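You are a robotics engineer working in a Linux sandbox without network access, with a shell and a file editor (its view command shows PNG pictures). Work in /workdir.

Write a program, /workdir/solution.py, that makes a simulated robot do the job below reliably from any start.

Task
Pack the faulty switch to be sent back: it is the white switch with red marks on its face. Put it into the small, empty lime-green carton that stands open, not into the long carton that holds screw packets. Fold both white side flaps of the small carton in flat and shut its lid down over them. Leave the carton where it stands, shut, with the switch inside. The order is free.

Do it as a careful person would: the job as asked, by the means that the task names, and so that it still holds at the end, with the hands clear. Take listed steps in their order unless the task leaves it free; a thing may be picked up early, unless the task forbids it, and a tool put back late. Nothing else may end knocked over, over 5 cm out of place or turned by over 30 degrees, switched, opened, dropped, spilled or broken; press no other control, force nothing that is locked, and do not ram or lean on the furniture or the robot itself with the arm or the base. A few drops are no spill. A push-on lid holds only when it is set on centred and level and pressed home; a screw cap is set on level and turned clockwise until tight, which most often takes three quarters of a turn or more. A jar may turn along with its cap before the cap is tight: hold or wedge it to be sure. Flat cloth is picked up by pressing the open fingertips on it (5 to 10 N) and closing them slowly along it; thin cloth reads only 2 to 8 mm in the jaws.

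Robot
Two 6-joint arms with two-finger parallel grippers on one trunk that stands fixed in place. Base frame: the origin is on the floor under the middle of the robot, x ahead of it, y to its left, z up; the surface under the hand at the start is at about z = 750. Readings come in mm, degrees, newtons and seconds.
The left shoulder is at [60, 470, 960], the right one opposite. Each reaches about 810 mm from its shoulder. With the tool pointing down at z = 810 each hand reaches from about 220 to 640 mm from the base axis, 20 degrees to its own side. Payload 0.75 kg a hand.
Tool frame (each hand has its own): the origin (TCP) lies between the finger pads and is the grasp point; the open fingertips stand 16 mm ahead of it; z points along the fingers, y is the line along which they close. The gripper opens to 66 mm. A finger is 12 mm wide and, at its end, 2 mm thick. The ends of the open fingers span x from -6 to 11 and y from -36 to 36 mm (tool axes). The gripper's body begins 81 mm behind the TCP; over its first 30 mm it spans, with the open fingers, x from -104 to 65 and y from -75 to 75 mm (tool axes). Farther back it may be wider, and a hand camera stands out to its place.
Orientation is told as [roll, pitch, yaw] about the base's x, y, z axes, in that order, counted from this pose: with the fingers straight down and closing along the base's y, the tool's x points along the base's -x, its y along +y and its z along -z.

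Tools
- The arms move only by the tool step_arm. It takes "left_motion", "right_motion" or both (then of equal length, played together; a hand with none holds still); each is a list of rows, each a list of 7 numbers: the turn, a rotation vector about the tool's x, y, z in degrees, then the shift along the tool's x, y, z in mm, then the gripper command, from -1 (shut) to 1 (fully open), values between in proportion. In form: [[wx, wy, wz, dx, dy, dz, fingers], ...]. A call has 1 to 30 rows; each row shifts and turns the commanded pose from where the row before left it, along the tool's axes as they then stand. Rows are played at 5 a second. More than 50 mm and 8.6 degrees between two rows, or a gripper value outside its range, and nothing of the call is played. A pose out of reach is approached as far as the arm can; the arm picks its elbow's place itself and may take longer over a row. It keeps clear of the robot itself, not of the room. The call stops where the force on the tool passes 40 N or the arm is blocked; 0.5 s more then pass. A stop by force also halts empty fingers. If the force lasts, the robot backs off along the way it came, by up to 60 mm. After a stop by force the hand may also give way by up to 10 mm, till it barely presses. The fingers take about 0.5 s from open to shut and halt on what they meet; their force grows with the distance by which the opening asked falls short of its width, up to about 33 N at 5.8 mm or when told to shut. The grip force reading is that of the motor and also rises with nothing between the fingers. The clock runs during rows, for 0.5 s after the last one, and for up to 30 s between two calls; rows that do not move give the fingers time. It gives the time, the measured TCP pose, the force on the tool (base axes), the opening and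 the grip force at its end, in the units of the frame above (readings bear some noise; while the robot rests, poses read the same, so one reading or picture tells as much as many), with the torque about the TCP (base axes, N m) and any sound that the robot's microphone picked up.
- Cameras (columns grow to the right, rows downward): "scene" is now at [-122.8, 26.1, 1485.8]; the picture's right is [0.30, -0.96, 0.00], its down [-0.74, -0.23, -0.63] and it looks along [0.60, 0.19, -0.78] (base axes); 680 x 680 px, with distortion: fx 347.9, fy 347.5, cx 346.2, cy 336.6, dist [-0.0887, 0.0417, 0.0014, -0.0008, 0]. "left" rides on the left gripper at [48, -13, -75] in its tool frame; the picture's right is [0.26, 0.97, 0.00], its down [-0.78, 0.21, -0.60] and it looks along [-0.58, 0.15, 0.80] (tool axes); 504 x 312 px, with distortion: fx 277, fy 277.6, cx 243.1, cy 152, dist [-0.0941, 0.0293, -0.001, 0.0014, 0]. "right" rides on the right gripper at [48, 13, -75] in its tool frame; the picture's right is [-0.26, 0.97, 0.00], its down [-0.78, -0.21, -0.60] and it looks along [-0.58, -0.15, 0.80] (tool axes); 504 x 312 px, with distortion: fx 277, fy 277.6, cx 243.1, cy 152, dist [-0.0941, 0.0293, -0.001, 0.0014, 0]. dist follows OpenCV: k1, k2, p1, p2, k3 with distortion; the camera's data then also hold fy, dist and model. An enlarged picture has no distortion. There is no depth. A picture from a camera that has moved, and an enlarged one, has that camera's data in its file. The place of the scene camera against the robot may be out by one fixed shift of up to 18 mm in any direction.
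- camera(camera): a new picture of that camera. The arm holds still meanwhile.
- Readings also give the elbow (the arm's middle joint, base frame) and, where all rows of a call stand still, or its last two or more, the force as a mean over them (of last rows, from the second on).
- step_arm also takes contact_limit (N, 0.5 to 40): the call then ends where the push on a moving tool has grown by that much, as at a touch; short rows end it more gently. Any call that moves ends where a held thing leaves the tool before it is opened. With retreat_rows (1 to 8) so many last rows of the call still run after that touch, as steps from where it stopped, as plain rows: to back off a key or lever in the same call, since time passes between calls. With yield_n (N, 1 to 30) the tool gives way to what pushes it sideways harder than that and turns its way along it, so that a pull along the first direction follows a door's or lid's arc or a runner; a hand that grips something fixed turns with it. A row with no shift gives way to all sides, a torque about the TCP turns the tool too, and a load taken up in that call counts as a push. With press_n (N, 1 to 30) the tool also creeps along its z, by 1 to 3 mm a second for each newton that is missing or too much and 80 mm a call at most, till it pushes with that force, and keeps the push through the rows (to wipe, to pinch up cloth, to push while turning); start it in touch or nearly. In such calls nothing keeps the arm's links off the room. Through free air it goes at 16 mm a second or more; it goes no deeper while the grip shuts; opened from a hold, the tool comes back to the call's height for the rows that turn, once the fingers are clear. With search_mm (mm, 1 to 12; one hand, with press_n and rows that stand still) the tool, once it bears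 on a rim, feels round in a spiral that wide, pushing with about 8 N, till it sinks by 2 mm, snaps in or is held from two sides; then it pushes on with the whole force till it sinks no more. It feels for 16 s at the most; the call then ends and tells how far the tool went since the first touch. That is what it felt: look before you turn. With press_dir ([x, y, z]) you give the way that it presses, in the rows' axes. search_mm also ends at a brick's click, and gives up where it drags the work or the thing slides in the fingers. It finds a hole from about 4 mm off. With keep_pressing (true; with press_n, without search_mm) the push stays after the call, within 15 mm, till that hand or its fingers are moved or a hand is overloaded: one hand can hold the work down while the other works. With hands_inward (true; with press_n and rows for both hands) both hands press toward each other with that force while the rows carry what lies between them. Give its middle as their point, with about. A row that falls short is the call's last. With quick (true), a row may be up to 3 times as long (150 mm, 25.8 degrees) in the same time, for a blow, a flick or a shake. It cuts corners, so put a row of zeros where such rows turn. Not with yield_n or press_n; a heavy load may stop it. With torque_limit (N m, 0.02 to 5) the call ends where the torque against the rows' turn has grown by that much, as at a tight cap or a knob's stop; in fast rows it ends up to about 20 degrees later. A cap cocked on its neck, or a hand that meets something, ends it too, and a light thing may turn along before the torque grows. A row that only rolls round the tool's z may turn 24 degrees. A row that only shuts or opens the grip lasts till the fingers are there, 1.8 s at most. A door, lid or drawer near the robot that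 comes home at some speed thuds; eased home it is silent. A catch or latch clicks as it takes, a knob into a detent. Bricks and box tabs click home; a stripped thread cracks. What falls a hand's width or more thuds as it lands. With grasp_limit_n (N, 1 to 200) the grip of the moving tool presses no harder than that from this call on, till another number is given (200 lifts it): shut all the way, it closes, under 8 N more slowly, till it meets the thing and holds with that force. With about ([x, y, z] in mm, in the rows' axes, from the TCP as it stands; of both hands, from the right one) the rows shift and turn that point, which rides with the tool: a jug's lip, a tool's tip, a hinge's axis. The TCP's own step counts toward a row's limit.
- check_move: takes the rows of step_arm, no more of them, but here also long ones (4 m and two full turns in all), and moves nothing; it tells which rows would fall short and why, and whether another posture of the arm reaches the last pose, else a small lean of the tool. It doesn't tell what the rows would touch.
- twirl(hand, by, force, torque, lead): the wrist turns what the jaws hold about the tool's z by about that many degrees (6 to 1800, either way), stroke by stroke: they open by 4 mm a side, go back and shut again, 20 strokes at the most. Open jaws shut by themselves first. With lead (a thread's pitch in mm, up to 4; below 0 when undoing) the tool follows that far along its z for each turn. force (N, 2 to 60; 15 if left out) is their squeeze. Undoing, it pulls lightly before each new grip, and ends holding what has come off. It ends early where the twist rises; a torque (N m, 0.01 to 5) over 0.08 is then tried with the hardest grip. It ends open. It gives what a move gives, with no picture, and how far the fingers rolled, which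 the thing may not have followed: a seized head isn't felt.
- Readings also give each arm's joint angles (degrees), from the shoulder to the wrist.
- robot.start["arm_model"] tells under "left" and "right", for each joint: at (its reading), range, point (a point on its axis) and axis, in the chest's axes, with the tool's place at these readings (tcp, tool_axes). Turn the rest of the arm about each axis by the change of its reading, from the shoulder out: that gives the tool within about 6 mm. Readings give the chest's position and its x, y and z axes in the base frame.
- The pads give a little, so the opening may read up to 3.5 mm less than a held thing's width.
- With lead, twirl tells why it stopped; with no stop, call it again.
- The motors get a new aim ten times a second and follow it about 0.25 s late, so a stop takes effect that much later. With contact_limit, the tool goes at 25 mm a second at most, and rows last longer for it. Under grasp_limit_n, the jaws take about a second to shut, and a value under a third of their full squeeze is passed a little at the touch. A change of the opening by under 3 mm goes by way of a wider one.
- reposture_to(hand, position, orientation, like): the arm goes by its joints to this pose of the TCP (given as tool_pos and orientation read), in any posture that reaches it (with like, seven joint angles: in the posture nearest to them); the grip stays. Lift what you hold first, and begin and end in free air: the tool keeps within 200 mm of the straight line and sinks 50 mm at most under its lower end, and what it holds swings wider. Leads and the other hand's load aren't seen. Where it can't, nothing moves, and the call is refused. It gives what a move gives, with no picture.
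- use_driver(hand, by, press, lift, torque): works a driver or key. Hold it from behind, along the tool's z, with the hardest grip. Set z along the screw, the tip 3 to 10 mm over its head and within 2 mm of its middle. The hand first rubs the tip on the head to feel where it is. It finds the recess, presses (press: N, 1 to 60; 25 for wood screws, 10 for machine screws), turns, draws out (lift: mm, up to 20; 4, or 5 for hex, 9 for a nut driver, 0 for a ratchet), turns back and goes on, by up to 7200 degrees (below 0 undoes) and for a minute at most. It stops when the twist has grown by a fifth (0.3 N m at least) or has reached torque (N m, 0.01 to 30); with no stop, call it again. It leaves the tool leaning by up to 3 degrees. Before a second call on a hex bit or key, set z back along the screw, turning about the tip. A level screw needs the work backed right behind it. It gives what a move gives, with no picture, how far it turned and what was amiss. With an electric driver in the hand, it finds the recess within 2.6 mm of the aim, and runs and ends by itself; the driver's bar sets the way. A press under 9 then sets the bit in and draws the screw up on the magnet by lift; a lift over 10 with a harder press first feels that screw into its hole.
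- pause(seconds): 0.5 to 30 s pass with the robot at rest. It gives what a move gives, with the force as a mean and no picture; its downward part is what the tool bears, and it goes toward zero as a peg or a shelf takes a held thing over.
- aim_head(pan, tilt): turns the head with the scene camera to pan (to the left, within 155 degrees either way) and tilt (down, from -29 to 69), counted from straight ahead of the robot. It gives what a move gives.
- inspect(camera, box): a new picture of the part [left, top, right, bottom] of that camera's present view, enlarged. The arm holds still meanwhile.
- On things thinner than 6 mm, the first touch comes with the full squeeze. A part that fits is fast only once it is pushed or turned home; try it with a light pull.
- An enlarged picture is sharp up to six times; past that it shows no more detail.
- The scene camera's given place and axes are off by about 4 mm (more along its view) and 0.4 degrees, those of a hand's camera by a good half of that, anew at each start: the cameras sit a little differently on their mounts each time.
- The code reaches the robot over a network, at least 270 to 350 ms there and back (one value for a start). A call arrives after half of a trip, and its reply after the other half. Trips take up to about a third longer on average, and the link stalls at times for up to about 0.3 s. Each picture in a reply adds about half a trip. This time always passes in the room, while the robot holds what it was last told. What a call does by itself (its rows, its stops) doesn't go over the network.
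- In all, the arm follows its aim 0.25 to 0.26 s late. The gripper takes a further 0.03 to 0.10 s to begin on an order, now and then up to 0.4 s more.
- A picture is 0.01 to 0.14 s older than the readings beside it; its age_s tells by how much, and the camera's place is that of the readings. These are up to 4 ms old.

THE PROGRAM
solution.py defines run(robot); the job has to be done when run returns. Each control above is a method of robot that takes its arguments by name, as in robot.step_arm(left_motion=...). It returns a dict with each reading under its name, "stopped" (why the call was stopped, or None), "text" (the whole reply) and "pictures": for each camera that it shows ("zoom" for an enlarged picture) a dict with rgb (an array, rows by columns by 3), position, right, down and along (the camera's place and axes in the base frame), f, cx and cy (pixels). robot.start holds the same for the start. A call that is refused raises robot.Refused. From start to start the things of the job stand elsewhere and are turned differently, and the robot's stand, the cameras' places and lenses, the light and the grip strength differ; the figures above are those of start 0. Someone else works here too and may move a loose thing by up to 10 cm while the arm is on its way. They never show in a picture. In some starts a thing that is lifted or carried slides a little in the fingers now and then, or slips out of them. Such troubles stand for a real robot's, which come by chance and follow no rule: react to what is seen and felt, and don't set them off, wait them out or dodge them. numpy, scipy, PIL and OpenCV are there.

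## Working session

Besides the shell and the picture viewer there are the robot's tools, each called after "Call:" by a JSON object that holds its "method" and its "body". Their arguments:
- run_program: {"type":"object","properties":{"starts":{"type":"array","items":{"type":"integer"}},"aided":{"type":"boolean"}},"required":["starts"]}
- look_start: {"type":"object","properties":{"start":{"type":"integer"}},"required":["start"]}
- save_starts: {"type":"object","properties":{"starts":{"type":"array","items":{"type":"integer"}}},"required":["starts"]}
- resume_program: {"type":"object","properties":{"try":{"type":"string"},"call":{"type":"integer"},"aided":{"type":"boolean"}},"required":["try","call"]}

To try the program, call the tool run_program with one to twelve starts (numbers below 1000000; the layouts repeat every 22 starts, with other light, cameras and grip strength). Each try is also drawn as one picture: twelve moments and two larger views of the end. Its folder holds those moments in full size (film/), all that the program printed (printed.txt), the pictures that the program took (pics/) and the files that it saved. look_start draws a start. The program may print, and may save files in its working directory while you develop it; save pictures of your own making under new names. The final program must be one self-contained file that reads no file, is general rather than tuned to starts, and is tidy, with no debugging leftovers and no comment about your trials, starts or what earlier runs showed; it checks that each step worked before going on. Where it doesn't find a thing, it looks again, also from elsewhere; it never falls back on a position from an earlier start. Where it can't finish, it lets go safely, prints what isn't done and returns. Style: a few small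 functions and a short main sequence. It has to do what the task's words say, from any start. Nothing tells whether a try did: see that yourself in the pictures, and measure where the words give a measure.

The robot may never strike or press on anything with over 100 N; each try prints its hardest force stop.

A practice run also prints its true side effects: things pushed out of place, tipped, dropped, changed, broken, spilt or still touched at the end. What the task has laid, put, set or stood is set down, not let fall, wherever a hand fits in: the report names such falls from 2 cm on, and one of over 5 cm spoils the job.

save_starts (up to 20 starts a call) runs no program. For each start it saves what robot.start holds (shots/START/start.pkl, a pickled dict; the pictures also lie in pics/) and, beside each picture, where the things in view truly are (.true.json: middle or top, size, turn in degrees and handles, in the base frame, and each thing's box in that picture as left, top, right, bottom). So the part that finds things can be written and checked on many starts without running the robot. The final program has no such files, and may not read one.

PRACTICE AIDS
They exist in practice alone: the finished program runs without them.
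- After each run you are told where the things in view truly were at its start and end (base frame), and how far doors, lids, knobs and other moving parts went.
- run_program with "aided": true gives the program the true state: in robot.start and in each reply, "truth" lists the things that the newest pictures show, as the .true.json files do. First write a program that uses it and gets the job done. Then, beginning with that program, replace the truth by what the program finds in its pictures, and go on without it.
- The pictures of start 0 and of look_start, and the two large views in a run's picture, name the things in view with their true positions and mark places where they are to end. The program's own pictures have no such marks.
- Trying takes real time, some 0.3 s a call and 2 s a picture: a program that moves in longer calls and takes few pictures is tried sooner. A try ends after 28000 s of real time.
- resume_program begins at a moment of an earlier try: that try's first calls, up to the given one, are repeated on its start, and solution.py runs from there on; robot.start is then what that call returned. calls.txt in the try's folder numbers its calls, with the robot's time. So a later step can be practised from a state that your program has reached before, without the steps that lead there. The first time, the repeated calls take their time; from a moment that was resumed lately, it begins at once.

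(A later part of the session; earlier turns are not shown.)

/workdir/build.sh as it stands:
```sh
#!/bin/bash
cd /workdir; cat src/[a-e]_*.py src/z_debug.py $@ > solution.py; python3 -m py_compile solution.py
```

Call:
{"method": "run_program", "body": {"starts": [923005,773025,897993,74703,216974,479116,796364,86080,377645,256224,880949]}}

```text
start 923005: the program ran to its end; ended at 267 s after 129 calls; force stops 0; side effects: none; picture: runs/049_start923005/film.png
truly, at the start (base frame, mm): red-crossed returned switch middle [333.0, -470.0, 758.0], turned 74.0 degrees; small lime carton middle [308.0, -44.0, 782.0], turned -83.0 degrees; small lime carton left flap middle [301.0, 76.0, 838.0], turned to 130.0 degrees (shut 0.0, open 175.0); small lime carton right flap middle [329.0, -162.0, 838.0], turned to 130.0 degrees (shut 0.0, open 175.0); small lime carton lid middle [414.0, -31.0, 870.0], turned to 130.2 degrees (shut 0.0, open 170.0); blue bottle cap middle [295.0, 170.0, 758.0], turned -90.0 degrees; clear wrapper middle [504.0, 167.0, 755.0], its own corners [[445.0, 186.0, 753.0], [515.0, 104.0, 753.0], [564.0, 150.0, 755.0], [496.0, 228.0, 757.0]], 98% lying open; clear wrapper middle [548.0, 61.0, 755.0], its own corners [[502.0, 36.0, 752.0], [576.0, 18.0, 764.0], [595.0, 82.0, 752.0], [517.0, 105.0, 754.0]], 95% lying open; clear wrapper middle [484.0, -125.0, 754.0], its own corners [[513.0, -182.0, 752.0], [530.0, -83.0, 752.0], [460.0, -67.0, 755.0], [435.0, -163.0, 752.0]], 98% lying open; clear wrapper middle [499.0, 264.0, 756.0], its own corners [[441.0, 238.0, 756.0], [547.0, 223.0, 753.0], [557.0, 289.0, 760.0], [452.0, 307.0, 753.0]], 100% lying open
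truly, at the end (base frame, mm): red-crossed returned switch middle [304.0, -44.0, 760.0], turned -174.0 degrees; small lime carton middle [300.0, -49.0, 782.0], turned -84.0 degrees; small lime carton left flap middle [300.0, 18.0, 813.0], turned to 0.0 degrees (shut 0.0, open 175.0); small lime carton right flap middle [313.0, -114.0, 813.0], turned to 0.0 degrees (shut 0.0, open 175.0); small lime carton lid middle [293.0, -49.0, 815.0], turned to -0.0 degrees (shut 0.0, open 170.0); blanking plate middle [404.0, -526.0, 768.0], turned 180.0 degrees; blanking plate middle [468.0, -515.0, 782.0], turned -97.0 degrees; blanking plate middle [453.0, -523.0, 766.0], turned 37.0 degrees; blanking plate middle [456.0, -550.0, 765.0], turned -180.0 degrees; spare phone middle [264.0, -568.0, 755.0], turned -82.0 degrees; blanking plate middle [492.0, -511.0, 764.0], turned -96.0 degrees; green bottle cap middle [441.0, -588.0, 762.0], turned -90.0 degrees; blanking plate middle [526.0, -539.0, 774.0], turned 152.0 degrees; fennel sachet middle [455.0, -589.0, 754.0], its own corners [[414.0, -554.0, 754.0], [414.0, -624.0, 754.0], [495.0, -624.0, 754.0], [495.0, -554.0, 754.0]], 100% lying open; earbud case lid middle [349.0, -668.0, 774.0], turned to -0.0 degrees (shut 0.0, open 100.0); socket insert middle [521.0, -528.0, 760.0], turned 7.0 degrees
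truly, parts that move: small lime carton left flap turns from 0 (shut) to 175 (open) degrees: 130 at the start, -0 to 130.1 on the way, 0 at the end; small lime carton right flap turns from 0 (shut) to 175 (open) degrees: 130 at the start, -0 to 130.2 on the way, 0 at the end; small lime carton lid turns from 0 (shut) to 170 (open) degrees: 130.2 at the start, -0 to 130.8 on the way, -0 at the end; piano switch rocker turns from 0 (shut) to 10 (open) degrees: 0 at the start, 0 to 0 on the way, 0 at the end; earbud case lid turns from 0 (shut) to 100 (open) degrees: -0 at the start, -0 to -0 on the way, -0 at the end; piano switch rocker turns from 0 (shut) to 10 (open) degrees: 0 at the start, 0 to 0 on the way, 0 at the end; piano switch rocker turns from 0 (shut) to 10 (open) degrees: 0 at the start, 0 to 0 on the way, 0 at the end; red tester power switch turns from -7 (shut) to 7 (open) degrees: -7 at the start, -7 to -7 on the way, -7 at the end
Done: the switch is in the carton, with the flaps folded in and the lid shut.

start 773025: the program ran to its end; ended at 285 s after 144 calls; force stops 0; side effects: none; picture: runs/049_start773025/film.png
truly, at the start (base frame, mm): red-crossed returned switch middle [359.0, -444.0, 758.0], turned -168.0 degrees; small lime carton middle [308.0, -158.0, 782.0], turned -88.0 degrees; small lime carton left flap middle [311.0, -38.0, 838.0], turned to 130.0 degrees (shut 0.0, open 175.0); small lime carton right flap middle [318.0, -278.0, 838.0], turned to 130.0 degrees (shut 0.0, open 175.0); small lime carton lid middle [414.0, -155.0, 870.0], turned to 130.2 degrees (shut 0.0, open 170.0); piano switch rocker middle [359.0, -444.0, 769.0], turned to 0.0 degrees (shut 0.0, open 10.0); blanking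 plate middle [454.0, -526.0, 768.0], turned 180.0 degrees; spare phone middle [314.0, -568.0, 755.0], turned -82.0 degrees; clear wrapper middle [583.0, 361.0, 757.0], its own corners [[528.0, 375.0, 755.0], [583.0, 305.0, 755.0], [638.0, 345.0, 762.0], [585.0, 415.0, 758.0]], 100% lying open; blanking plate middle [518.0, -515.0, 782.0], turned -97.0 degrees; blanking plate middle [503.0, -523.0, 766.0], turned 37.0 degrees; torn-open carton middle [612.0, 550.0, 753.0], its own corners [[481.0, 454.0, 754.0], [736.0, 446.0, 757.0], [743.0, 646.0, 752.0], [488.0, 654.0, 754.0]], 100% lying open; torn-open carton middle [620.0, 580.0, 756.0], its own corners [[492.0, 679.0, 760.0], [554.0, 433.0, 763.0], [748.0, 481.0, 765.0], [686.0, 727.0, 759.0]], 100% lying open; blanking plate middle [506.0, -550.0, 765.0], turned -180.0 degrees; clear wrapper middle [549.0, 264.0, 756.0], its own corners [[491.0, 238.0, 756.0], [597.0, 223.0, 753.0], [607.0, 289.0, 760.0], [502.0, 307.0, 753.0]], 100% lying open; blanking plate middle [542.0, -511.0, 764.0], turned -96.0 degrees
truly, at the end (base frame, mm): small lime carton middle [306.0, -157.0, 782.0], turned -88.0 degrees; small lime carton left flap middle [311.0, -91.0, 813.0], turned to 0.0 degrees (shut 0.0, open 175.0); small lime carton right flap middle [315.0, -224.0, 813.0], turned to 0.0 degrees (shut 0.0, open 175.0); small lime carton lid middle [299.0, -158.0, 815.0], turned to -0.0 degrees (shut 0.0, open 170.0); blanking plate middle [454.0, -526.0, 768.0], turned 180.0 degrees; spare phone middle [314.0, -568.0, 755.0], turned -82.0 degrees; blanking plate middle [518.0, -515.0, 782.0], turned -97.0 degrees; blanking plate middle [503.0, -523.0, 766.0], turned 37.0 degrees; blanking plate middle [506.0,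 -550.0, 765.0], turned -180.0 degrees; earbud case lid middle [399.0, -668.0, 774.0], turned to -0.0 degrees (shut 0.0, open 100.0); green bottle cap middle [491.0, -588.0, 762.0], turned -90.0 degrees; blanking plate middle [542.0, -511.0, 764.0], turned -96.0 degrees; earbud case middle [399.0, -666.0, 760.0], turned -42.0 degrees; fennel sachet middle [505.0, -589.0, 754.0], its own corners [[464.0, -554.0, 754.0], [464.0, -624.0, 754.0], [545.0, -624.0, 754.0], [545.0, -554.0, 754.0]], 100% lying open; blanking plate middle [576.0, -539.0, 774.0], turned 152.0 degrees; socket insert middle [571.0, -528.0, 760.0], turned 7.0 degrees
truly, parts that move: small lime carton left flap turns from 0 (shut) to 175 (open) degrees: 130 at the start, -0 to 130.1 on the way, 0 at the end; small lime carton right flap turns from 0 (shut) to 175 (open) degrees: 130 at the start, -0 to 130.3 on the way, 0 at the end; small lime carton lid turns from 0 (shut) to 170 (open) degrees: 130.2 at the start, -0 to 130.9 on the way, -0 at the end; piano switch rocker turns from 0 (shut) to 10 (open) degrees: 0 at the start, 0 to 0 on the way, -0 at the end; earbud case lid turns from 0 (shut) to 100 (open) degrees: -0 at the start, -0 to -0 on the way, -0 at the end; red tester power switch turns from -7 (shut) to 7 (open) degrees: -7 at the start, -7 to -7 on the way, -7 at the end; piano switch rocker turns from 0 (shut) to 10 (open) degrees: -0 at the start, -0 to -0 on the way, -0 at the end; piano switch rocker turns from 0 (shut) to 10 (open) degrees: 0 at the start, 0 to 0 on the way, 0 at the end
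Done: the switch is in the carton, with the flaps folded in and the lid shut.

start 897993: the program ran to its end; ended at 290 s after 150 calls; force stops 0; side effects: none; picture: runs/049_start897993/film.png
truly, at the start (base frame, mm): red-crossed returned switch middle [481.0, -346.0, 758.0], turned -141.0 degrees; small lime carton middle [358.0, -120.0, 782.0], turned 33.0 degrees; small lime carton left flap middle [254.0, -180.0, 838.0], turned to 130.0 degrees (shut 0.0, open 175.0); small lime carton right flap middle [454.0, -48.0, 838.0], turned to 130.0 degrees (shut 0.0, open 175.0); small lime carton lid middle [299.0, -31.0, 870.0], turned to 130.2 degrees (shut 0.0, open 170.0); blue bottle cap middle [395.0, 215.0, 758.0], turned -90.0 degrees; green card scrap middle [560.0, -16.0, 753.0], its own corners [[531.0, 0.0, 753.0], [566.0, -48.0, 753.0], [589.0, -32.0, 752.0], [554.0, 16.0, 754.0]], 100% lying open; piano switch rocker middle [481.0, -346.0, 769.0], turned to 0.0 degrees (shut 0.0, open 10.0); clear wrapper middle [584.0, -125.0, 754.0], its own corners [[613.0, -182.0, 752.0], [630.0, -83.0, 752.0], [560.0, -67.0, 755.0], [535.0, -163.0, 752.0]], 98% lying open; blanking plate middle [504.0, -526.0, 768.0], turned 180.0 degrees; spare phone middle [364.0, -568.0, 755.0], turned -82.0 degrees; blanking plate middle [568.0, -515.0, 782.0], turned -97.0 degrees; clear wrapper middle [604.0, 167.0, 755.0], its own corners [[545.0, 186.0, 753.0], [615.0, 104.0, 753.0], [664.0, 150.0, 755.0], [596.0, 228.0, 757.0]], 98% lying open; blanking plate middle [553.0, -523.0, 766.0], turned 37.0 degrees
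truly, at the end (base frame, mm): red-crossed returned switch middle [387.0, -116.0, 760.0], turned 118.0 degrees; small lime carton middle [377.0, -108.0, 782.0], turned 28.0 degrees; small lime carton left flap middle [315.0, -134.0, 813.0], turned to -0.0 degrees (shut 0.0, open 175.0); small lime carton right flap middle [433.0, -71.0, 813.0], turned to -0.0 degrees (shut 0.0, open 175.0); small lime carton lid middle [381.0, -115.0, 815.0], turned to -0.0 degrees (shut 0.0, open 170.0); spare phone middle [364.0, -568.0, 755.0], turned -82.0 degrees; blanking plate middle [504.0, -526.0, 768.0], turned 180.0 degrees; blanking plate middle [568.0, -515.0, 782.0], turned -97.0 degrees; blanking plate middle [553.0, -523.0, 766.0], turned 37.0 degrees; earbud case lid middle [449.0, -668.0, 774.0], turned to -0.0 degrees (shut 0.0, open 100.0); blanking plate middle [556.0, -550.0, 765.0], turned -180.0 degrees; green bottle cap middle [541.0, -588.0, 762.0], turned -90.0 degrees; earbud case middle [449.0, -666.0, 760.0], turned -42.0 degrees; blanking plate middle [592.0, -511.0, 764.0], turned -96.0 degrees; fennel sachet middle [555.0, -589.0, 754.0], its own corners [[514.0, -554.0, 754.0], [514.0, -624.0, 754.0], [595.0, -624.0, 754.0], [595.0, -554.0, 754.0]], 100% lying open; blue bottle cap middle [395.0, 215.0, 758.0], turned -90.0 degrees
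truly, parts that move: small lime carton left flap turns from 0 (shut) to 175 (open) degrees: 130 at the start, -0 to 130.1 on the way, -0 at the end; small lime carton right flap turns from 0 (shut) to 175 (open) degrees: 130 at the start, -0 to 130.2 on the way, -0 at the end; small lime carton lid turns from 0 (shut) to 170 (open) degrees: 130.2 at the start, -0 to 134.1 on the way, -0 at the end; piano switch rocker turns from 0 (shut) to 10 (open) degrees: 0 at the start, 0 to 0 on the way, 0 at the end; earbud case lid turns from 0 (shut) to 100 (open) degrees: -0 at the start, -0 to -0 on the way, -0 at the end; red tester power switch turns from -7 (shut) to 7 (open) degrees: -7 at the start, -7 to -7 on the way, -7 at the end; piano switch rocker turns from 0 (shut) to 10 (open) degrees: 0 at the start, 0 to 0 on the way, 0 at the end; piano switch rocker turns from 0 (shut) to 10 (open) degrees: 0 at the start, 0 to 0 on the way, 0 at the end
Setback: the fingers missed the second side flap
Done: the switch is in the carton, with the flaps folded in and the lid shut.

start 74703: the program ran to its end; ended at 295 s after 143 calls; force stops 0; side effects: none; picture: runs/049_start74703/film.png
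truly, at the start (base frame, mm): red-crossed returned switch middle [455.0, -357.0, 758.0], turned 29.0 degrees; small lime carton middle [437.0, -191.0, 784.0], turned 67.0 degrees; small lime carton left flap middle [383.0, -299.0, 839.0], turned to 130.2 degrees (shut 0.0, open 175.0); small lime carton right flap middle [476.0, -77.0, 839.0], turned to 130.0 degrees (shut 0.0, open 175.0); small lime carton lid middle [337.0, -149.0, 869.0], turned to 130.4 degrees (shut 0.0, open 170.0); blue bottle cap middle [395.0, 183.0, 758.0], turned -90.0 degrees; green card scrap middle [560.0, 34.0, 753.0], its own corners [[531.0, 50.0, 753.0], [566.0, 1.0, 753.0], [589.0, 18.0, 752.0], [554.0, 66.0, 754.0]], 100% lying open; piano switch rocker middle [455.0, -357.0, 769.0], turned to 0.0 degrees (shut 0.0, open 10.0); clear wrapper middle [584.0, -75.0, 754.0], its own corners [[613.0, -132.0, 752.0], [630.0, -33.0, 752.0], [560.0, -17.0, 755.0], [535.0, -114.0, 752.0]], 98% lying open
truly, at the end (base frame, mm): small lime carton middle [432.0, -196.0, 784.0], turned 67.0 degrees; small lime carton left flap middle [399.0, -254.0, 814.0], turned to -0.0 degrees (shut 0.0, open 175.0); small lime carton right flap middle [452.0, -132.0, 814.0], turned to -0.0 degrees (shut 0.0, open 175.0); small lime carton lid middle [439.0, -199.0, 816.0], turned to -0.0 degrees (shut 0.0, open 170.0); spare phone middle [364.0, -518.0, 755.0], turned -82.0 degrees; blanking plate middle [504.0, -476.0, 768.0], turned 180.0 degrees; earbud case lid middle [449.0, -618.0, 774.0], turned to -0.0 degrees (shut 0.0, open 100.0); earbud case middle [449.0, -617.0, 760.0], turned -42.0 degrees; blanking plate middle [568.0, -465.0, 782.0], turned -97.0 degrees; blanking plate middle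 [553.0, -473.0, 766.0], turned 37.0 degrees; green bottle cap middle [541.0, -538.0, 762.0], turned -90.0 degrees; blanking plate middle [555.0, -500.0, 765.0], turned -180.0 degrees; fennel sachet middle [555.0, -539.0, 754.0], its own corners [[514.0, -504.0, 754.0], [514.0, -574.0, 754.0], [595.0, -574.0, 754.0], [595.0, -504.0, 754.0]], 100% lying open; blanking plate middle [592.0, -461.0, 764.0], turned -97.0 degrees; blanking plate middle [626.0, -489.0, 774.0], turned 152.0 degrees; black phone middle [549.0, -649.0, 759.0], turned -71.0 degrees
truly, parts that move: small lime carton left flap turns from 0 (shut) to 175 (open) degrees: 130.2 at the start, -0 to 130.2 on the way, -0 at the end; small lime carton right flap turns from 0 (shut) to 175 (open) degrees: 130 at the start, -0 to 130.3 on the way, -0 at the end; small lime carton lid turns from 0 (shut) to 170 (open) degrees: 130.4 at the start, -0 to 131.7 on the way, -0 at the end; piano switch rocker turns from 0 (shut) to 10 (open) degrees: 0 at the start, 0 to 0 on the way, -0 at the end; earbud case lid turns from 0 (shut) to 100 (open) degrees: -0 at the start, -0 to -0 on the way, -0 at the end; piano switch rocker turns from 0 (shut) to 10 (open) degrees: 0 at the start, 0 to 0 on the way, 0 at the end; piano switch rocker turns from 0 (shut) to 10 (open) degrees: 0 at the start, 0 to 0 on the way, 0 at the end; piano switch rocker turns from 0 (shut) to 10 (open) degrees: 0 at the start, 0 to 0 on the way, 0 at the end
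Done: the switch is in the carton, with the flaps folded in and the lid shut.

start 216974: the program ran to its end; ended at 276 s after 133 calls; force stops 0; side effects: none; picture: runs/049_start216974/film.png
truly, at the start (base frame, mm): red-crossed returned switch middle [436.0, -199.0, 758.0], turned -95.0 degrees; small lime carton middle [360.0, 81.0, 782.0], turned -3.0 degrees; small lime carton left flap middle [240.0, 93.0, 838.0], turned to 130.0 degrees (shut 0.0, open 175.0); small lime carton right flap middle [480.0, 82.0, 838.0], turned to 130.0 degrees (shut 0.0, open 175.0); small lime carton lid middle [365.0, 187.0, 870.0], turned to 130.2 degrees (shut 0.0, open 170.0); piano switch rocker middle [436.0, -199.0, 769.0], turned to 0.0 degrees (shut 0.0, open 10.0); clear wrapper middle [534.0, -75.0, 754.0], its own corners [[563.0, -132.0, 752.0], [580.0, -33.0, 752.0], [510.0, -17.0, 755.0], [485.0, -114.0, 752.0]], 98% lying open; green card scrap middle [510.0, 34.0, 753.0], its own corners [[481.0, 50.0, 753.0], [516.0, 1.0, 753.0], [539.0, 18.0, 752.0], [504.0, 66.0, 754.0]], 100% lying open; blue bottle cap middle [375.0, 360.0, 758.0], turned -90.0 degrees; clear wrapper middle [554.0, 216.0, 755.0], its own corners [[495.0, 236.0, 753.0], [565.0, 154.0, 753.0], [614.0, 200.0, 755.0], [546.0, 277.0, 757.0]], 98% lying open; clear wrapper middle [598.0, 111.0, 755.0], its own corners [[552.0, 86.0, 752.0], [626.0, 68.0, 764.0], [645.0, 132.0, 752.0], [567.0, 155.0, 754.0]], 95% lying open; piano switch rocker middle [667.0, -96.0, 771.0], turned to 0.0 degrees (shut 0.0, open 10.0); wrapped screw packet middle [649.0, -146.0, 757.0], its own corners [[642.0, -123.0, 756.0], [628.0, -158.0, 756.0], [655.0, -169.0, 757.0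], [668.0, -133.0, 757.0]], 100% lying open; clear switch sleeve middle [660.0, -115.0, 761.0], its own corners [[660.0, -52.0, 762.0], [620.0, -165.0, 759.0], [658.0, -179.0, 759.0], [700.0, -66.0, 762.0]], 84% lying open; piano switch rocker middle [659.0, 34.0, 771.0], turned to 0.0 degrees (shut 0.0, open 10.0); wrapped screw packet middle [616.0, -226.0, 757.0], its own corners [[634.0, -242.0, 757.0], [625.0, -204.0, 756.0], [597.0, -211.0, 757.0], [607.0, -248.0, 757.0]], 100% lying open
truly, at the end (base frame, mm): red-crossed returned switch middle [355.0, 72.0, 760.0], turned -92.0 degrees; small lime carton middle [357.0, 78.0, 782.0], turned -2.0 degrees; small lime carton left flap middle [291.0, 88.0, 813.0], turned to 0.0 degrees (shut 0.0, open 175.0); small lime carton right flap middle [423.0, 82.0, 813.0], turned to 0.0 degrees (shut 0.0, open 175.0); small lime carton lid middle [356.0, 71.0, 815.0], turned to -0.0 degrees (shut 0.0, open 170.0); spare phone middle [314.0, -518.0, 755.0], turned -82.0 degrees; blue bottle cap middle [375.0, 360.0, 758.0], turned -90.0 degrees; blanking plate middle [454.0, -476.0, 768.0], turned 180.0 degrees; earbud case lid middle [399.0, -618.0, 774.0], turned to -0.0 degrees (shut 0.0, open 100.0); blanking plate middle [518.0, -465.0, 782.0], turned -97.0 degrees; earbud case middle [399.0, -617.0, 760.0], turned -42.0 degrees; blanking plate middle [503.0, -473.0, 766.0], turned 37.0 degrees; green bottle cap middle [491.0, -538.0, 762.0], turned -90.0 degrees; blanking plate middle [505.0, -500.0, 765.0], turned -180.0 degrees; fennel sachet middle [505.0, -539.0, 754.0], its own corners [[464.0, -504.0, 754.0], [464.0, -574.0, 754.0], [545.0, -574.0, 754.0], [545.0, -504.0, 754.0]], 100% lying open; blanking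 plate middle [542.0, -461.0, 764.0], turned -97.0 degrees
truly, parts that move: small lime carton left flap turns from 0 (shut) to 175 (open) degrees: 130 at the start, -0 to 130.1 on the way, 0 at the end; small lime carton right flap turns from 0 (shut) to 175 (open) degrees: 130 at the start, -0 to 130.2 on the way, 0 at the end; small lime carton lid turns from 0 (shut) to 170 (open) degrees: 130.2 at the start, -0 to 130.9 on the way, -0 at the end; piano switch rocker turns from 0 (shut) to 10 (open) degrees: 0 at the start, 0 to 0 on the way, 0 at the end; piano switch rocker turns from 0 (shut) to 10 (open) degrees: 0 at the start, 0 to 0 on the way, 0 at the end; piano switch rocker turns from 0 (shut) to 10 (open) degrees: 0 at the start, 0 to 0 on the way, 0 at the end; earbud case lid turns from 0 (shut) to 100 (open) degrees: -0 at the start, -0 to -0 on the way, -0 at the end; piano switch rocker turns from 0 (shut) to 10 (open) degrees: 0 at the start, 0 to 0 on the way, 0 at the end
Done: the switch is in the carton, with the flaps folded in and the lid shut.

start 479116: the program ran to its end; ended at 259 s after 132 calls; force stops 0; side effects: none; picture: runs/049_start479116/film.png
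truly, at the start (base frame, mm): red-crossed returned switch middle [292.0, -86.0, 758.0], turned 73.0 degrees; small lime carton middle [394.0, 218.0, 784.0], turned 76.0 degrees; small lime carton left flap middle [358.0, 103.0, 839.0], turned to 130.2 degrees (shut 0.0, open 175.0); small lime carton right flap middle [415.0, 337.0, 839.0], turned to 130.0 degrees (shut 0.0, open 175.0); small lime carton lid middle [289.0, 244.0, 869.0], turned to 130.4 degrees (shut 0.0, open 170.0); piano switch rocker middle [292.0, -86.0, 769.0], turned to 0.0 degrees (shut 0.0, open 10.0); green card scrap middle [510.0, -16.0, 753.0], its own corners [[481.0, 0.0, 753.0], [516.0, -48.0, 753.0], [539.0, -32.0, 752.0], [504.0, 16.0, 754.0]], 100% lying open; blue bottle cap middle [345.0, 399.0, 758.0], turned -90.0 degrees; clear wrapper middle [534.0, -125.0, 754.0], its own corners [[563.0, -182.0, 752.0], [580.0, -83.0, 752.0], [510.0, -67.0, 755.0], [485.0, -163.0, 752.0]], 98% lying open; clear wrapper middle [554.0, 167.0, 755.0], its own corners [[495.0, 186.0, 753.0], [565.0, 104.0, 753.0], [614.0, 150.0, 755.0], [546.0, 228.0, 757.0]], 98% lying open; clear wrapper middle [598.0, 61.0, 755.0], its own corners [[552.0, 36.0, 752.0], [626.0, 18.0, 764.0], [645.0, 82.0, 752.0], [567.0, 105.0, 754.0]], 95% lying open; clear wrapper middle [583.0, 361.0, 757.0], its own corners [[528.0, 375.0, 755.0], [583.0, 305.0, 755.0], [638.0, 345.0, 762.0], [585.0, 415.0, 758.0]], 100% lying open; clear wrapper middle [549.0, 264.0, 756.0], its own corners [[491.0, 238.0, 756.0], [597.0, 223.0, 753.0], [607.0, 289.0, 760.0], [502.0, 307.0, 753.0]], 100% lying open
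truly, at the end (base frame, mm): red-crossed returned switch middle [391.0, 200.0, 761.0], turned -13.0 degrees; small lime carton middle [395.0, 224.0, 784.0], turned 76.0 degrees; small lime carton left flap middle [372.0, 161.0, 814.0], turned to -0.0 degrees (shut 0.0, open 175.0); small lime carton right flap middle [404.0, 290.0, 814.0], turned to -0.0 degrees (shut 0.0, open 175.0); small lime carton lid middle [402.0, 222.0, 816.0], turned to -0.0 degrees (shut 0.0, open 170.0); blue bottle cap middle [345.0, 399.0, 758.0], turned -90.0 degrees; blanking plate middle [454.0, -526.0, 768.0], turned 180.0 degrees; spare phone middle [314.0, -568.0, 755.0], turned -82.0 degrees; blanking plate middle [518.0, -515.0, 782.0], turned -97.0 degrees; blanking plate middle [503.0, -523.0, 766.0], turned 37.0 degrees; blanking plate middle [506.0, -550.0, 765.0], turned -180.0 degrees; green bottle cap middle [491.0, -588.0, 762.0], turned -90.0 degrees; earbud case lid middle [399.0, -668.0, 774.0], turned to -0.0 degrees (shut 0.0, open 100.0); blanking plate middle [542.0, -511.0, 764.0], turned -96.0 degrees; fennel sachet middle [505.0, -589.0, 754.0], its own corners [[464.0, -554.0, 754.0], [464.0, -624.0, 754.0], [545.0, -624.0, 754.0], [545.0, -554.0, 754.0]], 100% lying open; earbud case middle [399.0, -666.0, 760.0], turned -42.0 degrees
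truly, parts that move: small lime carton left flap turns from 0 (shut) to 175 (open) degrees: 130.2 at the start, -0 to 130.3 on the way, -0 at the end; small lime carton right flap turns from 0 (shut) to 175 (open) degrees: 130 at the start, -0 to 130.2 on the way, -0 at the end; small lime carton lid turns from 0 (shut) to 170 (open) degrees: 130.4 at the start, -0 to 130.9 on the way, -0 at the end; piano switch rocker turns from 0 (shut) to 10 (open) degrees: 0 at the start, 0 to 0 on the way, -0 at the end; red tester power switch turns from -7 (shut) to 7 (open) degrees: -7 at the start, -7 to -7 on the way, -7 at the end; earbud case lid turns from 0 (shut) to 100 (open) degrees: -0 at the start, -0 to -0 on the way, -0 at the end; piano switch rocker turns from 0 (shut) to 10 (open) degrees: 0 at the start, 0 to 0 on the way, 0 at the end; piano switch rocker turns from 0 (shut) to 10 (open) degrees: 0 at the start, 0 to 0 on the way, 0 at the end
Done: the switch is in the carton, with the flaps folded in and the lid shut.

start 796364: the program ran to its end; ended at 374 s after 170 calls; force stops 0; side effects: none; picture: runs/049_start796364/film.png
truly, at the start (base frame, mm): red-crossed returned switch middle [399.0, -169.0, 758.0], turned -154.0 degrees; small lime carton middle [368.0, 114.0, 782.0], turned 115.0 degrees; small lime carton left flap middle [413.0, 3.0, 838.0], turned to 130.0 degrees (shut 0.0, open 175.0); small lime carton right flap middle [311.0, 220.0, 838.0], turned to 130.0 degrees (shut 0.0, open 175.0); small lime carton lid middle [272.0, 68.0, 870.0], turned to 130.2 degrees (shut 0.0, open 170.0); piano switch rocker middle [399.0, -169.0, 769.0], turned to 0.0 degrees (shut 0.0, open 10.0); green card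 scrap middle [510.0, -66.0, 753.0], its own corners [[481.0, -50.0, 753.0], [516.0, -98.0, 753.0], [539.0, -82.0, 752.0], [504.0, -34.0, 754.0]], 100% lying open; clear wrapper middle [534.0, -175.0, 754.0], its own corners [[563.0, -232.0, 752.0], [580.0, -133.0, 752.0], [510.0, -117.0, 755.0], [485.0, -213.0, 752.0]], 98% lying open; clear wrapper middle [598.0, 11.0, 755.0], its own corners [[552.0, -14.0, 752.0], [626.0, -32.0, 764.0], [645.0, 32.0, 752.0], [567.0, 55.0, 754.0]], 95% lying open; clear wrapper middle [554.0, 117.0, 755.0], its own corners [[495.0, 136.0, 753.0], [565.0, 54.0, 753.0], [614.0, 100.0, 755.0], [546.0, 178.0, 757.0]], 98% lying open
truly, at the end (base frame, mm): red-crossed returned switch middle [369.0, 107.0, 760.0], turned 24.0 degrees; small lime carton middle [369.0, 110.0, 782.0], turned 115.0 degrees; small lime carton left flap middle [391.0, 47.0, 813.0], turned to -0.0 degrees (shut 0.0, open 175.0); small lime carton right flap middle [335.0, 168.0, 813.0], turned to -0.0 degrees (shut 0.0, open 175.0); small lime carton lid middle [376.0, 113.0, 815.0], turned to -0.0 degrees (shut 0.0, open 170.0); blue bottle cap middle [345.0, 453.0, 758.0], turned -90.0 degrees; blanking plate middle [454.0, -576.0, 768.0], turned 180.0 degrees; blanking plate middle [518.0, -565.0, 782.0], turned -97.0 degrees; spare phone middle [314.0, -618.0, 755.0], turned -82.0 degrees; blanking plate middle [503.0, -573.0, 766.0], turned 37.0 degrees; blanking plate middle [506.0, -600.0, 765.0], turned -180.0 degrees; blanking plate middle [542.0, -561.0, 764.0], turned -96.0 degrees; green bottle cap middle [491.0, -638.0, 762.0], turned -90.0 degrees; red tester power switch middle [290.0, 755.0, 807.0], turned to -7.0 degrees (shut -7.0, open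 7.0); earbud case lid middle [399.0, -718.0, 774.0], turned to -0.0 degrees (shut 0.0, open 100.0); fennel sachet middle [505.0, -639.0, 754.0], its own corners [[464.0, -604.0, 754.0], [464.0, -674.0, 754.0], [545.0, -674.0, 754.0], [545.0, -604.0, 754.0]], 100% lying open
truly, parts that move: small lime carton left flap turns from 0 (shut) to 175 (open) degrees: 130 at the start, -0 to 130.1 on the way, -0 at the end; small lime carton right flap turns from 0 (shut) to 175 (open) degrees: 130 at the start, -0 to 130.2 on the way, -0 at the end; small lime carton lid turns from 0 (shut) to 170 (open) degrees: 130.2 at the start, -0 to 130.9 on the way, -0 at the end; piano switch rocker turns from 0 (shut) to 10 (open) degrees: 0 at the start, 0 to 0 on the way, 0 at the end; earbud case lid turns from 0 (shut) to 100 (open) degrees: -0 at the start, -0 to -0 on the way, -0 at the end; red tester power switch turns from -7 (shut) to 7 (open) degrees: -7 at the start, -7 to -7 on the way, -7 at the end; piano switch rocker turns from 0 (shut) to 10 (open) degrees: 0 at the start, 0 to 0 on the way, 0 at the end; piano switch rocker turns from 0 (shut) to 10 (open) degrees: 0 at the start, 0 to 0 on the way, 0 at the end
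Done: the switch is in the carton, with the flaps folded in and the lid shut.

start 86080: the program ran to its end; ended at 291 s after 136 calls; force stops 0; side effects: none; picture: runs/049_start86080/film.png
truly, at the start (base frame, mm): red-crossed returned switch middle [349.0, -99.0, 758.0], turned -120.0 degrees; small lime carton middle [300.0, 152.0, 782.0], turned -86.0 degrees; small lime carton left flap middle [298.0, 272.0, 838.0], turned to 130.0 degrees (shut 0.0, open 175.0); small lime carton right flap middle [315.0, 33.0, 838.0], turned to 130.0 degrees (shut 0.0, open 175.0); small lime carton lid middle [406.0, 159.0, 870.0], turned to 130.2 degrees (shut 0.0, open 170.0); piano switch rocker middle [349.0, -99.0, 769.0], turned to 0.0 degrees (shut 0.0, open 10.0); green card scrap middle [460.0, 34.0, 753.0], its own corners [[431.0, 50.0, 753.0], [466.0, 2.0, 753.0], [489.0, 18.0, 752.0], [454.0, 66.0, 754.0]], 100% lying open; clear wrapper middle [484.0, -75.0, 754.0], its own corners [[513.0, -132.0, 752.0], [530.0, -33.0, 752.0], [460.0, -17.0, 755.0], [435.0, -113.0, 752.0]], 98% lying open; blue bottle cap middle [295.0, 407.0, 758.0], turned -90.0 degrees; clear wrapper middle [504.0, 217.0, 755.0], its own corners [[445.0, 236.0, 753.0], [515.0, 154.0, 753.0], [564.0, 200.0, 755.0], [496.0, 278.0, 757.0]], 98% lying open; piano switch rocker middle [609.0, 34.0, 771.0], turned to 0.0 degrees (shut 0.0, open 10.0); wrapped piano switch middle [609.0, 34.0, 761.0], turned -35.0 degrees; clear wrapper middle [499.0, 314.0, 756.0], its own corners [[441.0, 288.0, 756.0], [547.0, 273.0, 753.0], [557.0, 339.0, 760.0], [452.0, 357.0, 753.0]], 100% lying open; clear switch sleeve middle [625.0, 23.0, 761.0], its own corners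 [[564.0, 39.0, 762.0], [662.0, -29.0, 757.0], [686.0, 5.0, 757.0], [589.0, 74.0, 762.0]], 85% lying open; piano switch rocker middle [617.0, -96.0, 771.0], turned to 0.0 degrees (shut 0.0, open 10.0); wrapped piano switch middle [617.0, -96.0, 761.0], turned -110.0 degrees
truly, at the end (base frame, mm): red-crossed returned switch middle [278.0, 155.0, 760.0], turned -174.0 degrees; small lime carton middle [295.0, 155.0, 782.0], turned -86.0 degrees; small lime carton left flap middle [297.0, 222.0, 813.0], turned to 0.0 degrees (shut 0.0, open 175.0); small lime carton right flap middle [306.0, 90.0, 813.0], turned to 0.0 degrees (shut 0.0, open 175.0); small lime carton lid middle [288.0, 155.0, 815.0], turned to -0.0 degrees (shut 0.0, open 170.0); blanking plate middle [404.0, -476.0, 768.0], turned 180.0 degrees; blanking plate middle [468.0, -465.0, 782.0], turned -97.0 degrees; blanking plate middle [453.0, -473.0, 766.0], turned 37.0 degrees; blanking plate middle [456.0, -500.0, 765.0], turned -180.0 degrees; green bottle cap middle [441.0, -538.0, 762.0], turned -90.0 degrees; earbud case lid middle [349.0, -618.0, 774.0], turned to -0.0 degrees (shut 0.0, open 100.0); spare phone middle [264.0, -518.0, 755.0], turned -82.0 degrees; blanking plate middle [492.0, -461.0, 764.0], turned -96.0 degrees; blue bottle cap middle [295.0, 407.0, 758.0], turned -90.0 degrees; fennel sachet middle [455.0, -539.0, 754.0], its own corners [[414.0, -504.0, 754.0], [414.0, -574.0, 754.0], [495.0, -574.0, 754.0], [495.0, -504.0, 754.0]], 100% lying open; blanking plate middle [526.0, -489.0, 774.0], turned 152.0 degrees
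truly, parts that move: small lime carton left flap turns from 0 (shut) to 175 (open) degrees: 130 at the start, 0 to 130.1 on the way, 0 at the end; small lime carton right flap turns from 0 (shut) to 175 (open) degrees: 130 at the start, -0 to 130.3 on the way, 0 at the end; small lime carton lid turns from 0 (shut) to 170 (open) degrees: 130.2 at the start, -0 to 130.9 on the way, -0 at the end; piano switch rocker turns from 0 (shut) to 10 (open) degrees: 0 at the start, 0 to 0 on the way, 0 at the end; piano switch rocker turns from 0 (shut) to 10 (open) degrees: 0 at the start, 0 to 0 on the way, 0 at the end; piano switch rocker turns from 0 (shut) to 10 (open) degrees: 0 at the start, 0 to 0 on the way, 0 at the end; earbud case lid turns from 0 (shut) to 100 (open) degrees: -0 at the start, -0 to -0 on the way, -0 at the end; piano switch rocker turns from 0 (shut) to 10 (open) degrees: 0 at the start, 0 to 0 on the way, 0 at the end
Done: the switch is in the carton, with the flaps folded in and the lid shut.

start 377645: the program ran to its end; ended at 276 s after 134 calls; force stops 0; side effects: none; picture: runs/049_start377645/film.png
truly, at the start (base frame, mm): red-crossed returned switch middle [387.0, -189.0, 758.0], turned -110.0 degrees; small lime carton middle [322.0, 18.0, 782.0], turned 64.0 degrees; small lime carton left flap middle [263.0, -87.0, 838.0], turned to 130.0 degrees (shut 0.0, open 175.0); small lime carton right flap middle [369.0, 129.0, 838.0], turned to 130.0 degrees (shut 0.0, open 175.0); small lime carton lid middle [226.0, 65.0, 870.0], turned to 130.2 degrees (shut 0.0, open 170.0); piano switch rocker middle [387.0, -189.0, 769.0], turned to 0.0 degrees (shut 0.0, open 10.0); clear wrapper middle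 [534.0, -125.0, 754.0], its own corners [[563.0, -182.0, 752.0], [580.0, -83.0, 752.0], [510.0, -67.0, 755.0], [485.0, -163.0, 752.0]], 98% lying open; green card scrap middle [510.0, -16.0, 753.0], its own corners [[481.0, 0.0, 753.0], [516.0, -48.0, 753.0], [539.0, -32.0, 752.0], [504.0, 16.0, 754.0]], 100% lying open; wrapped screw packet middle [616.0, -276.0, 757.0], its own corners [[634.0, -291.0, 757.0], [625.0, -254.0, 756.0], [597.0, -261.0, 757.0], [607.0, -298.0, 757.0]], 100% lying open; piano switch rocker middle [667.0, -146.0, 771.0], turned to 0.0 degrees (shut 0.0, open 10.0); wrapped screw packet middle [649.0, -195.0, 757.0], its own corners [[643.0, -172.0, 756.0], [628.0, -208.0, 756.0], [655.0, -219.0, 757.0], [668.0, -183.0, 757.0]], 100% lying open; clear switch sleeve middle [660.0, -164.0, 761.0], its own corners [[660.0, -102.0, 762.0], [620.0, -215.0, 759.0], [658.0, -229.0, 759.0], [700.0, -116.0, 762.0]], 84% lying open; clear wrapper middle [598.0, 61.0, 755.0], its own corners [[552.0, 36.0, 752.0], [626.0, 18.0, 764.0], [645.0, 82.0, 752.0], [567.0, 105.0, 754.0]], 95% lying open; wrapped piano switch middle [667.0, -146.0, 761.0], turned -110.0 degrees; piano switch rocker middle [659.0, -16.0, 771.0], turned to 0.0 degrees (shut 0.0, open 10.0); clear switch sleeve middle [624.0, -308.0, 761.0], its own corners [[660.0, -359.0, 762.0], [628.0, -244.0, 759.0], [589.0, -254.0, 759.0], [619.0, -370.0, 762.0]], 83% lying open
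truly, at the end (base frame, mm): red-crossed returned switch middle [317.0, 20.0, 760.0], turned 155.0 degrees; small lime carton middle [323.0, 22.0, 782.0], turned 63.0 degrees; small lime carton left flap middle [286.0, -34.0, 813.0], turned to -0.0 degrees (shut 0.0, open 175.0); small lime carton right flap middle [347.0, 85.0, 813.0], turned to -0.0 degrees (shut 0.0, open 175.0); small lime carton lid middle [329.0, 19.0, 815.0], turned to -0.0 degrees (shut 0.0, open 170.0); blue bottle cap middle [345.0, 396.0, 758.0], turned -90.0 degrees; blanking plate middle [454.0, -526.0, 768.0], turned 180.0 degrees; spare phone middle [314.0, -568.0, 755.0], turned -82.0 degrees; blanking plate middle [518.0, -515.0, 782.0], turned -97.0 degrees; blanking plate middle [503.0, -523.0, 766.0], turned 37.0 degrees; blanking plate middle [506.0, -550.0, 765.0], turned -180.0 degrees; earbud case lid middle [399.0, -668.0, 774.0], turned to -0.0 degrees (shut 0.0, open 100.0); green bottle cap middle [491.0, -588.0, 762.0], turned -90.0 degrees; earbud case middle [399.0, -666.0, 760.0], turned -42.0 degrees; blanking plate middle [542.0, -511.0, 764.0], turned -96.0 degrees; fennel sachet middle [505.0, -589.0, 754.0], its own corners [[464.0, -554.0, 754.0], [464.0, -624.0, 754.0], [545.0, -624.0, 754.0], [545.0, -554.0, 754.0]], 100% lying open
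truly, parts that move: small lime carton left flap turns from 0 (shut) to 175 (open) degrees: 130 at the start, -0 to 130.1 on the way, -0 at the end; small lime carton right flap turns from 0 (shut) to 175 (open) degrees: 130 at the start, -0 to 130.2 on the way, -0 at the end; small lime carton lid turns from 0 (shut) to 170 (open) degrees: 130.2 at the start, -0 to 130.9 on the way, -0 at the end; piano switch rocker turns from 0 (shut) to 10 (open) degrees: 0 at the start, 0 to 0 on the way, -0 at the end; piano switch rocker turns from 0 (shut) to 10 (open) degrees: 0 at the start, 0 to 0 on the way, 0 at the end; piano switch rocker turns from 0 (shut) to 10 (open) degrees: 0 at the start, 0 to 0 on the way, 0 at the end; earbud case lid turns from 0 (shut) to 100 (open) degrees: -0 at the start, -0 to -0 on the way, -0 at the end; piano switch rocker turns from 0 (shut) to 10 (open) degrees: 0 at the start, 0 to 0 on the way, 0 at the end
Done: the switch is in the carton, with the flaps folded in and the lid shut.

start 256224: the program ran to its end; ended at 264 s after 130 calls; force stops 0; side effects: none; picture: runs/049_start256224/film.png
truly, at the start (base frame, mm): red-crossed returned switch middle [372.0, -448.0, 758.0], turned 172.0 degrees; small lime carton middle [370.0, -39.0, 782.0], turned 12.0 degrees; small lime carton left flap middle [251.0, -58.0, 838.0], turned to 130.0 degrees (shut 0.0, open 175.0); small lime carton right flap middle [486.0, -7.0, 838.0], turned to 130.0 degrees (shut 0.0, open 175.0); small lime carton lid middle [347.0, 65.0, 870.0], turned to 130.2 degrees (shut 0.0, open 170.0); blue bottle cap middle [395.0, 191.0, 758.0], turned -90.0 degrees; piano switch rocker middle [372.0, -448.0, 769.0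], turned to 0.0 degrees (shut 0.0, open 10.0); clear wrapper middle [584.0, -125.0, 754.0], its own corners [[613.0, -182.0, 752.0], [630.0, -83.0, 752.0], [560.0, -67.0, 755.0], [535.0, -163.0, 752.0]], 98% lying open; clear wrapper middle [604.0, 167.0, 755.0], its own corners [[545.0, 186.0, 753.0], [615.0, 104.0, 753.0], [664.0, 150.0, 755.0], [596.0, 228.0, 757.0]], 98% lying open; clear wrapper middle [599.0, 264.0, 756.0], its own corners [[541.0, 238.0, 756.0], [647.0, 223.0, 753.0], [657.0, 289.0, 760.0], [552.0, 307.0, 753.0]], 100% lying open; clear wrapper middle [648.0, 61.0, 755.0], its own corners [[602.0, 36.0, 752.0], [676.0, 18.0, 764.0], [695.0, 82.0, 752.0], [617.0, 105.0, 754.0]], 95% lying open; wrapped screw packet middle [666.0, -276.0, 757.0], its own corners [[684.0, -291.0, 757.0], [675.0, -254.0, 756.0], [647.0, -261.0, 757.0], [657.0, -298.0, 757.0]], 100% lying open; clear switch sleeve middle [674.0, -308.0, 761.0], its own corners [[710.0, -359.0, 762.0], [678.0, -244.0, 759.0], [639.0, -254.0, 759.0], [669.0, -370.0, 762.0]], 83% lying open; piano switch rocker middle [679.0, -327.0, 771.0], turned to 0.0 degrees (shut 0.0, open 10.0); packed screw middle [695.0, -193.0, 755.0], turned -105.0 degrees; wrapped piano switch middle [679.0, -327.0, 761.0], turned 105.0 degrees
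truly, at the end (base frame, mm): red-crossed returned switch middle [368.0, -42.0, 760.0], turned 103.0 degrees; small lime carton middle [367.0, -41.0, 782.0], turned 12.0 degrees; small lime carton left flap middle [301.0, -48.0, 813.0], turned to 0.0 degrees (shut 0.0, open 175.0); small lime carton right flap middle [431.0, -20.0, 813.0], turned to 0.0 degrees (shut 0.0, open 175.0); small lime carton lid middle [369.0, -48.0, 815.0], turned to -0.0 degrees (shut 0.0, open 170.0); spare phone middle [364.0, -568.0, 755.0], turned -82.0 degrees; blanking plate middle [504.0, -526.0, 768.0], turned 180.0 degrees; blanking plate middle [568.0, -515.0, 782.0], turned -97.0 degrees; earbud case lid middle [449.0, -668.0, 774.0], turned to -0.0 degrees (shut 0.0, open 100.0); blanking plate middle [553.0, -523.0, 766.0], turned 37.0 degrees; blanking plate middle [556.0, -550.0, 765.0], turned -180.0 degrees; earbud case middle [449.0, -666.0, 760.0], turned -42.0 degrees; green bottle cap middle [541.0, -588.0, 762.0], turned -90.0 degrees; blanking plate middle [592.0, -511.0, 764.0], turned -96.0 degrees; fennel sachet middle [555.0, -589.0, 754.0], its own corners [[514.0, -554.0, 754.0], [514.0, -624.0, 754.0], [595.0, -624.0, 754.0], [595.0, -554.0, 754.0]], 100% lying open; blanking plate middle [626.0, -539.0, 774.0], turned 152.0 degrees
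truly, parts that move: small lime carton left flap turns from 0 (shut) to 175 (open) degrees: 130 at the start, -0 to 130.1 on the way, 0 at the end; small lime carton right flap turns from 0 (shut) to 175 (open) degrees: 130 at the start, -0 to 130.2 on the way, 0 at the end; small lime carton lid turns from 0 (shut) to 170 (open) degrees: 130.2 at the start, -0 to 131.2 on the way, -0 at the end; piano switch rocker turns from 0 (shut) to 10 (open) degrees: 0 at the start, 0 to 0 on the way, 0 at the end; piano switch rocker turns from 0 (shut) to 10 (open) degrees: 0 at the start, 0 to 0 on the way, 0 at the end; piano switch rocker turns from 0 (shut) to 10 (open) degrees: 0 at the start, 0 to 0 on the way, 0 at the end; earbud case lid turns from 0 (shut) to 100 (open) degrees: -0 at the start, -0 to -0 on the way, -0 at the end; piano switch rocker turns from 0 (shut) to 10 (open) degrees: 0 at the start, 0 to 0 on the way, 0 at the end
Done: the switch is in the carton, with the flaps folded in and the lid shut.

start 880949: the program ran to its end; ended at 275 s after 139 calls; force stops 0; side effects: none; picture: runs/049_start880949/film.png
truly, at the start (base frame, mm): red-crossed returned switch middle [371.0, -246.0, 758.0], turned -106.0 degrees; small lime carton middle [363.0, 37.0, 782.0], turned 15.0 degrees; small lime carton left flap middle [245.0, 12.0, 838.0], turned to 130.0 degrees (shut 0.0, open 175.0); small lime carton right flap middle [477.0, 75.0, 838.0], turned to 130.0 degrees (shut 0.0, open 175.0); small lime carton lid middle [335.0, 140.0, 870.0], turned to 130.2 degrees (shut 0.0, open 170.0); piano switch rocker middle [371.0, -246.0, 769.0], turned to 0.0 degrees (shut 0.0, open 10.0); blue bottle cap middle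 [395.0, 301.0, 758.0], turned -90.0 degrees; clear wrapper middle [584.0, -75.0, 754.0], its own corners [[613.0, -132.0, 752.0], [630.0, -33.0, 752.0], [560.0, -17.0, 755.0], [535.0, -113.0, 752.0]], 98% lying open; green card scrap middle [560.0, 34.0, 753.0], its own corners [[531.0, 50.0, 753.0], [566.0, 2.0, 753.0], [589.0, 18.0, 752.0], [554.0, 66.0, 754.0]], 100% lying open; clear wrapper middle [604.0, 217.0, 755.0], its own corners [[545.0, 236.0, 753.0], [615.0, 154.0, 753.0], [664.0, 200.0, 755.0], [596.0, 278.0, 757.0]], 98% lying open; wrapped screw packet middle [666.0, -226.0, 757.0], its own corners [[684.0, -241.0, 757.0], [675.0, -204.0, 756.0], [647.0, -211.0, 757.0], [657.0, -248.0, 757.0]], 100% lying open; clear wrapper middle [599.0, 314.0, 756.0], its own corners [[541.0, 288.0, 756.0], [647.0, 273.0, 753.0], [657.0, 339.0, 760.0], [552.0, 357.0, 753.0]], 100% lying open
truly, at the end (base frame, mm): red-crossed returned switch middle [368.0, 29.0, 760.0], turned 104.0 degrees; small lime carton middle [364.0, 38.0, 782.0], turned 15.0 degrees; small lime carton left flap middle [298.0, 27.0, 813.0], turned to 0.0 degrees (shut 0.0, open 175.0); small lime carton right flap middle [427.0, 61.0, 813.0], turned to 0.0 degrees (shut 0.0, open 175.0); small lime carton lid middle [366.0, 31.0, 815.0], turned to -0.0 degrees (shut 0.0, open 170.0); spare phone middle [364.0, -518.0, 755.0], turned -82.0 degrees; blanking plate middle [504.0, -476.0, 768.0], turned 180.0 degrees; earbud case lid middle [449.0, -618.0, 774.0], turned to -0.0 degrees (shut 0.0, open 100.0); blue bottle cap middle [395.0, 301.0, 758.0], turned -90.0 degrees; earbud case middle [449.0, -616.0, 760.0], turned -42.0 degrees; blanking plate middle [568.0, -465.0, 782.0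], turned -97.0 degrees; blanking plate middle [553.0, -473.0, 766.0], turned 37.0 degrees; green bottle cap middle [541.0, -538.0, 762.0], turned -90.0 degrees; blanking plate middle [556.0, -500.0, 765.0], turned -180.0 degrees; fennel sachet middle [555.0, -539.0, 754.0], its own corners [[514.0, -504.0, 754.0], [514.0, -574.0, 754.0], [595.0, -574.0, 754.0], [595.0, -504.0, 754.0]], 100% lying open; blanking plate middle [592.0, -461.0, 764.0], turned -96.0 degrees
truly, parts that move: small lime carton left flap turns from 0 (shut) to 175 (open) degrees: 130 at the start, -0 to 130.2 on the way, 0 at the end; small lime carton right flap turns from 0 (shut) to 175 (open) degrees: 130 at the start, -0 to 130.2 on the way, 0 at the end; small lime carton lid turns from 0 (shut) to 170 (open) degrees: 130.2 at the start, -0 to 131 on the way, -0 at the end; piano switch rocker turns from 0 (shut) to 10 (open) degrees: 0 at the start, 0 to 0 on the way, 0 at the end; earbud case lid turns from 0 (shut) to 100 (open) degrees: -0 at the start, -0 to -0 on the way, -0 at the end; piano switch rocker turns from 0 (shut) to 10 (open) degrees: 0 at the start, 0 to 0 on the way, 0 at the end; piano switch rocker turns from 0 (shut) to 10 (open) degrees: 0 at the start, 0 to 0 on the way, 0 at the end; piano switch rocker turns from 0 (shut) to 10 (open) degrees: -0 at the start, -0 to -0 on the way, -0 at the end
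Done: the switch is in the carton, with the flaps folded in and the lid shut.
```

```bash
cd /workdir && ./build.sh
```

```text
(no output)
```

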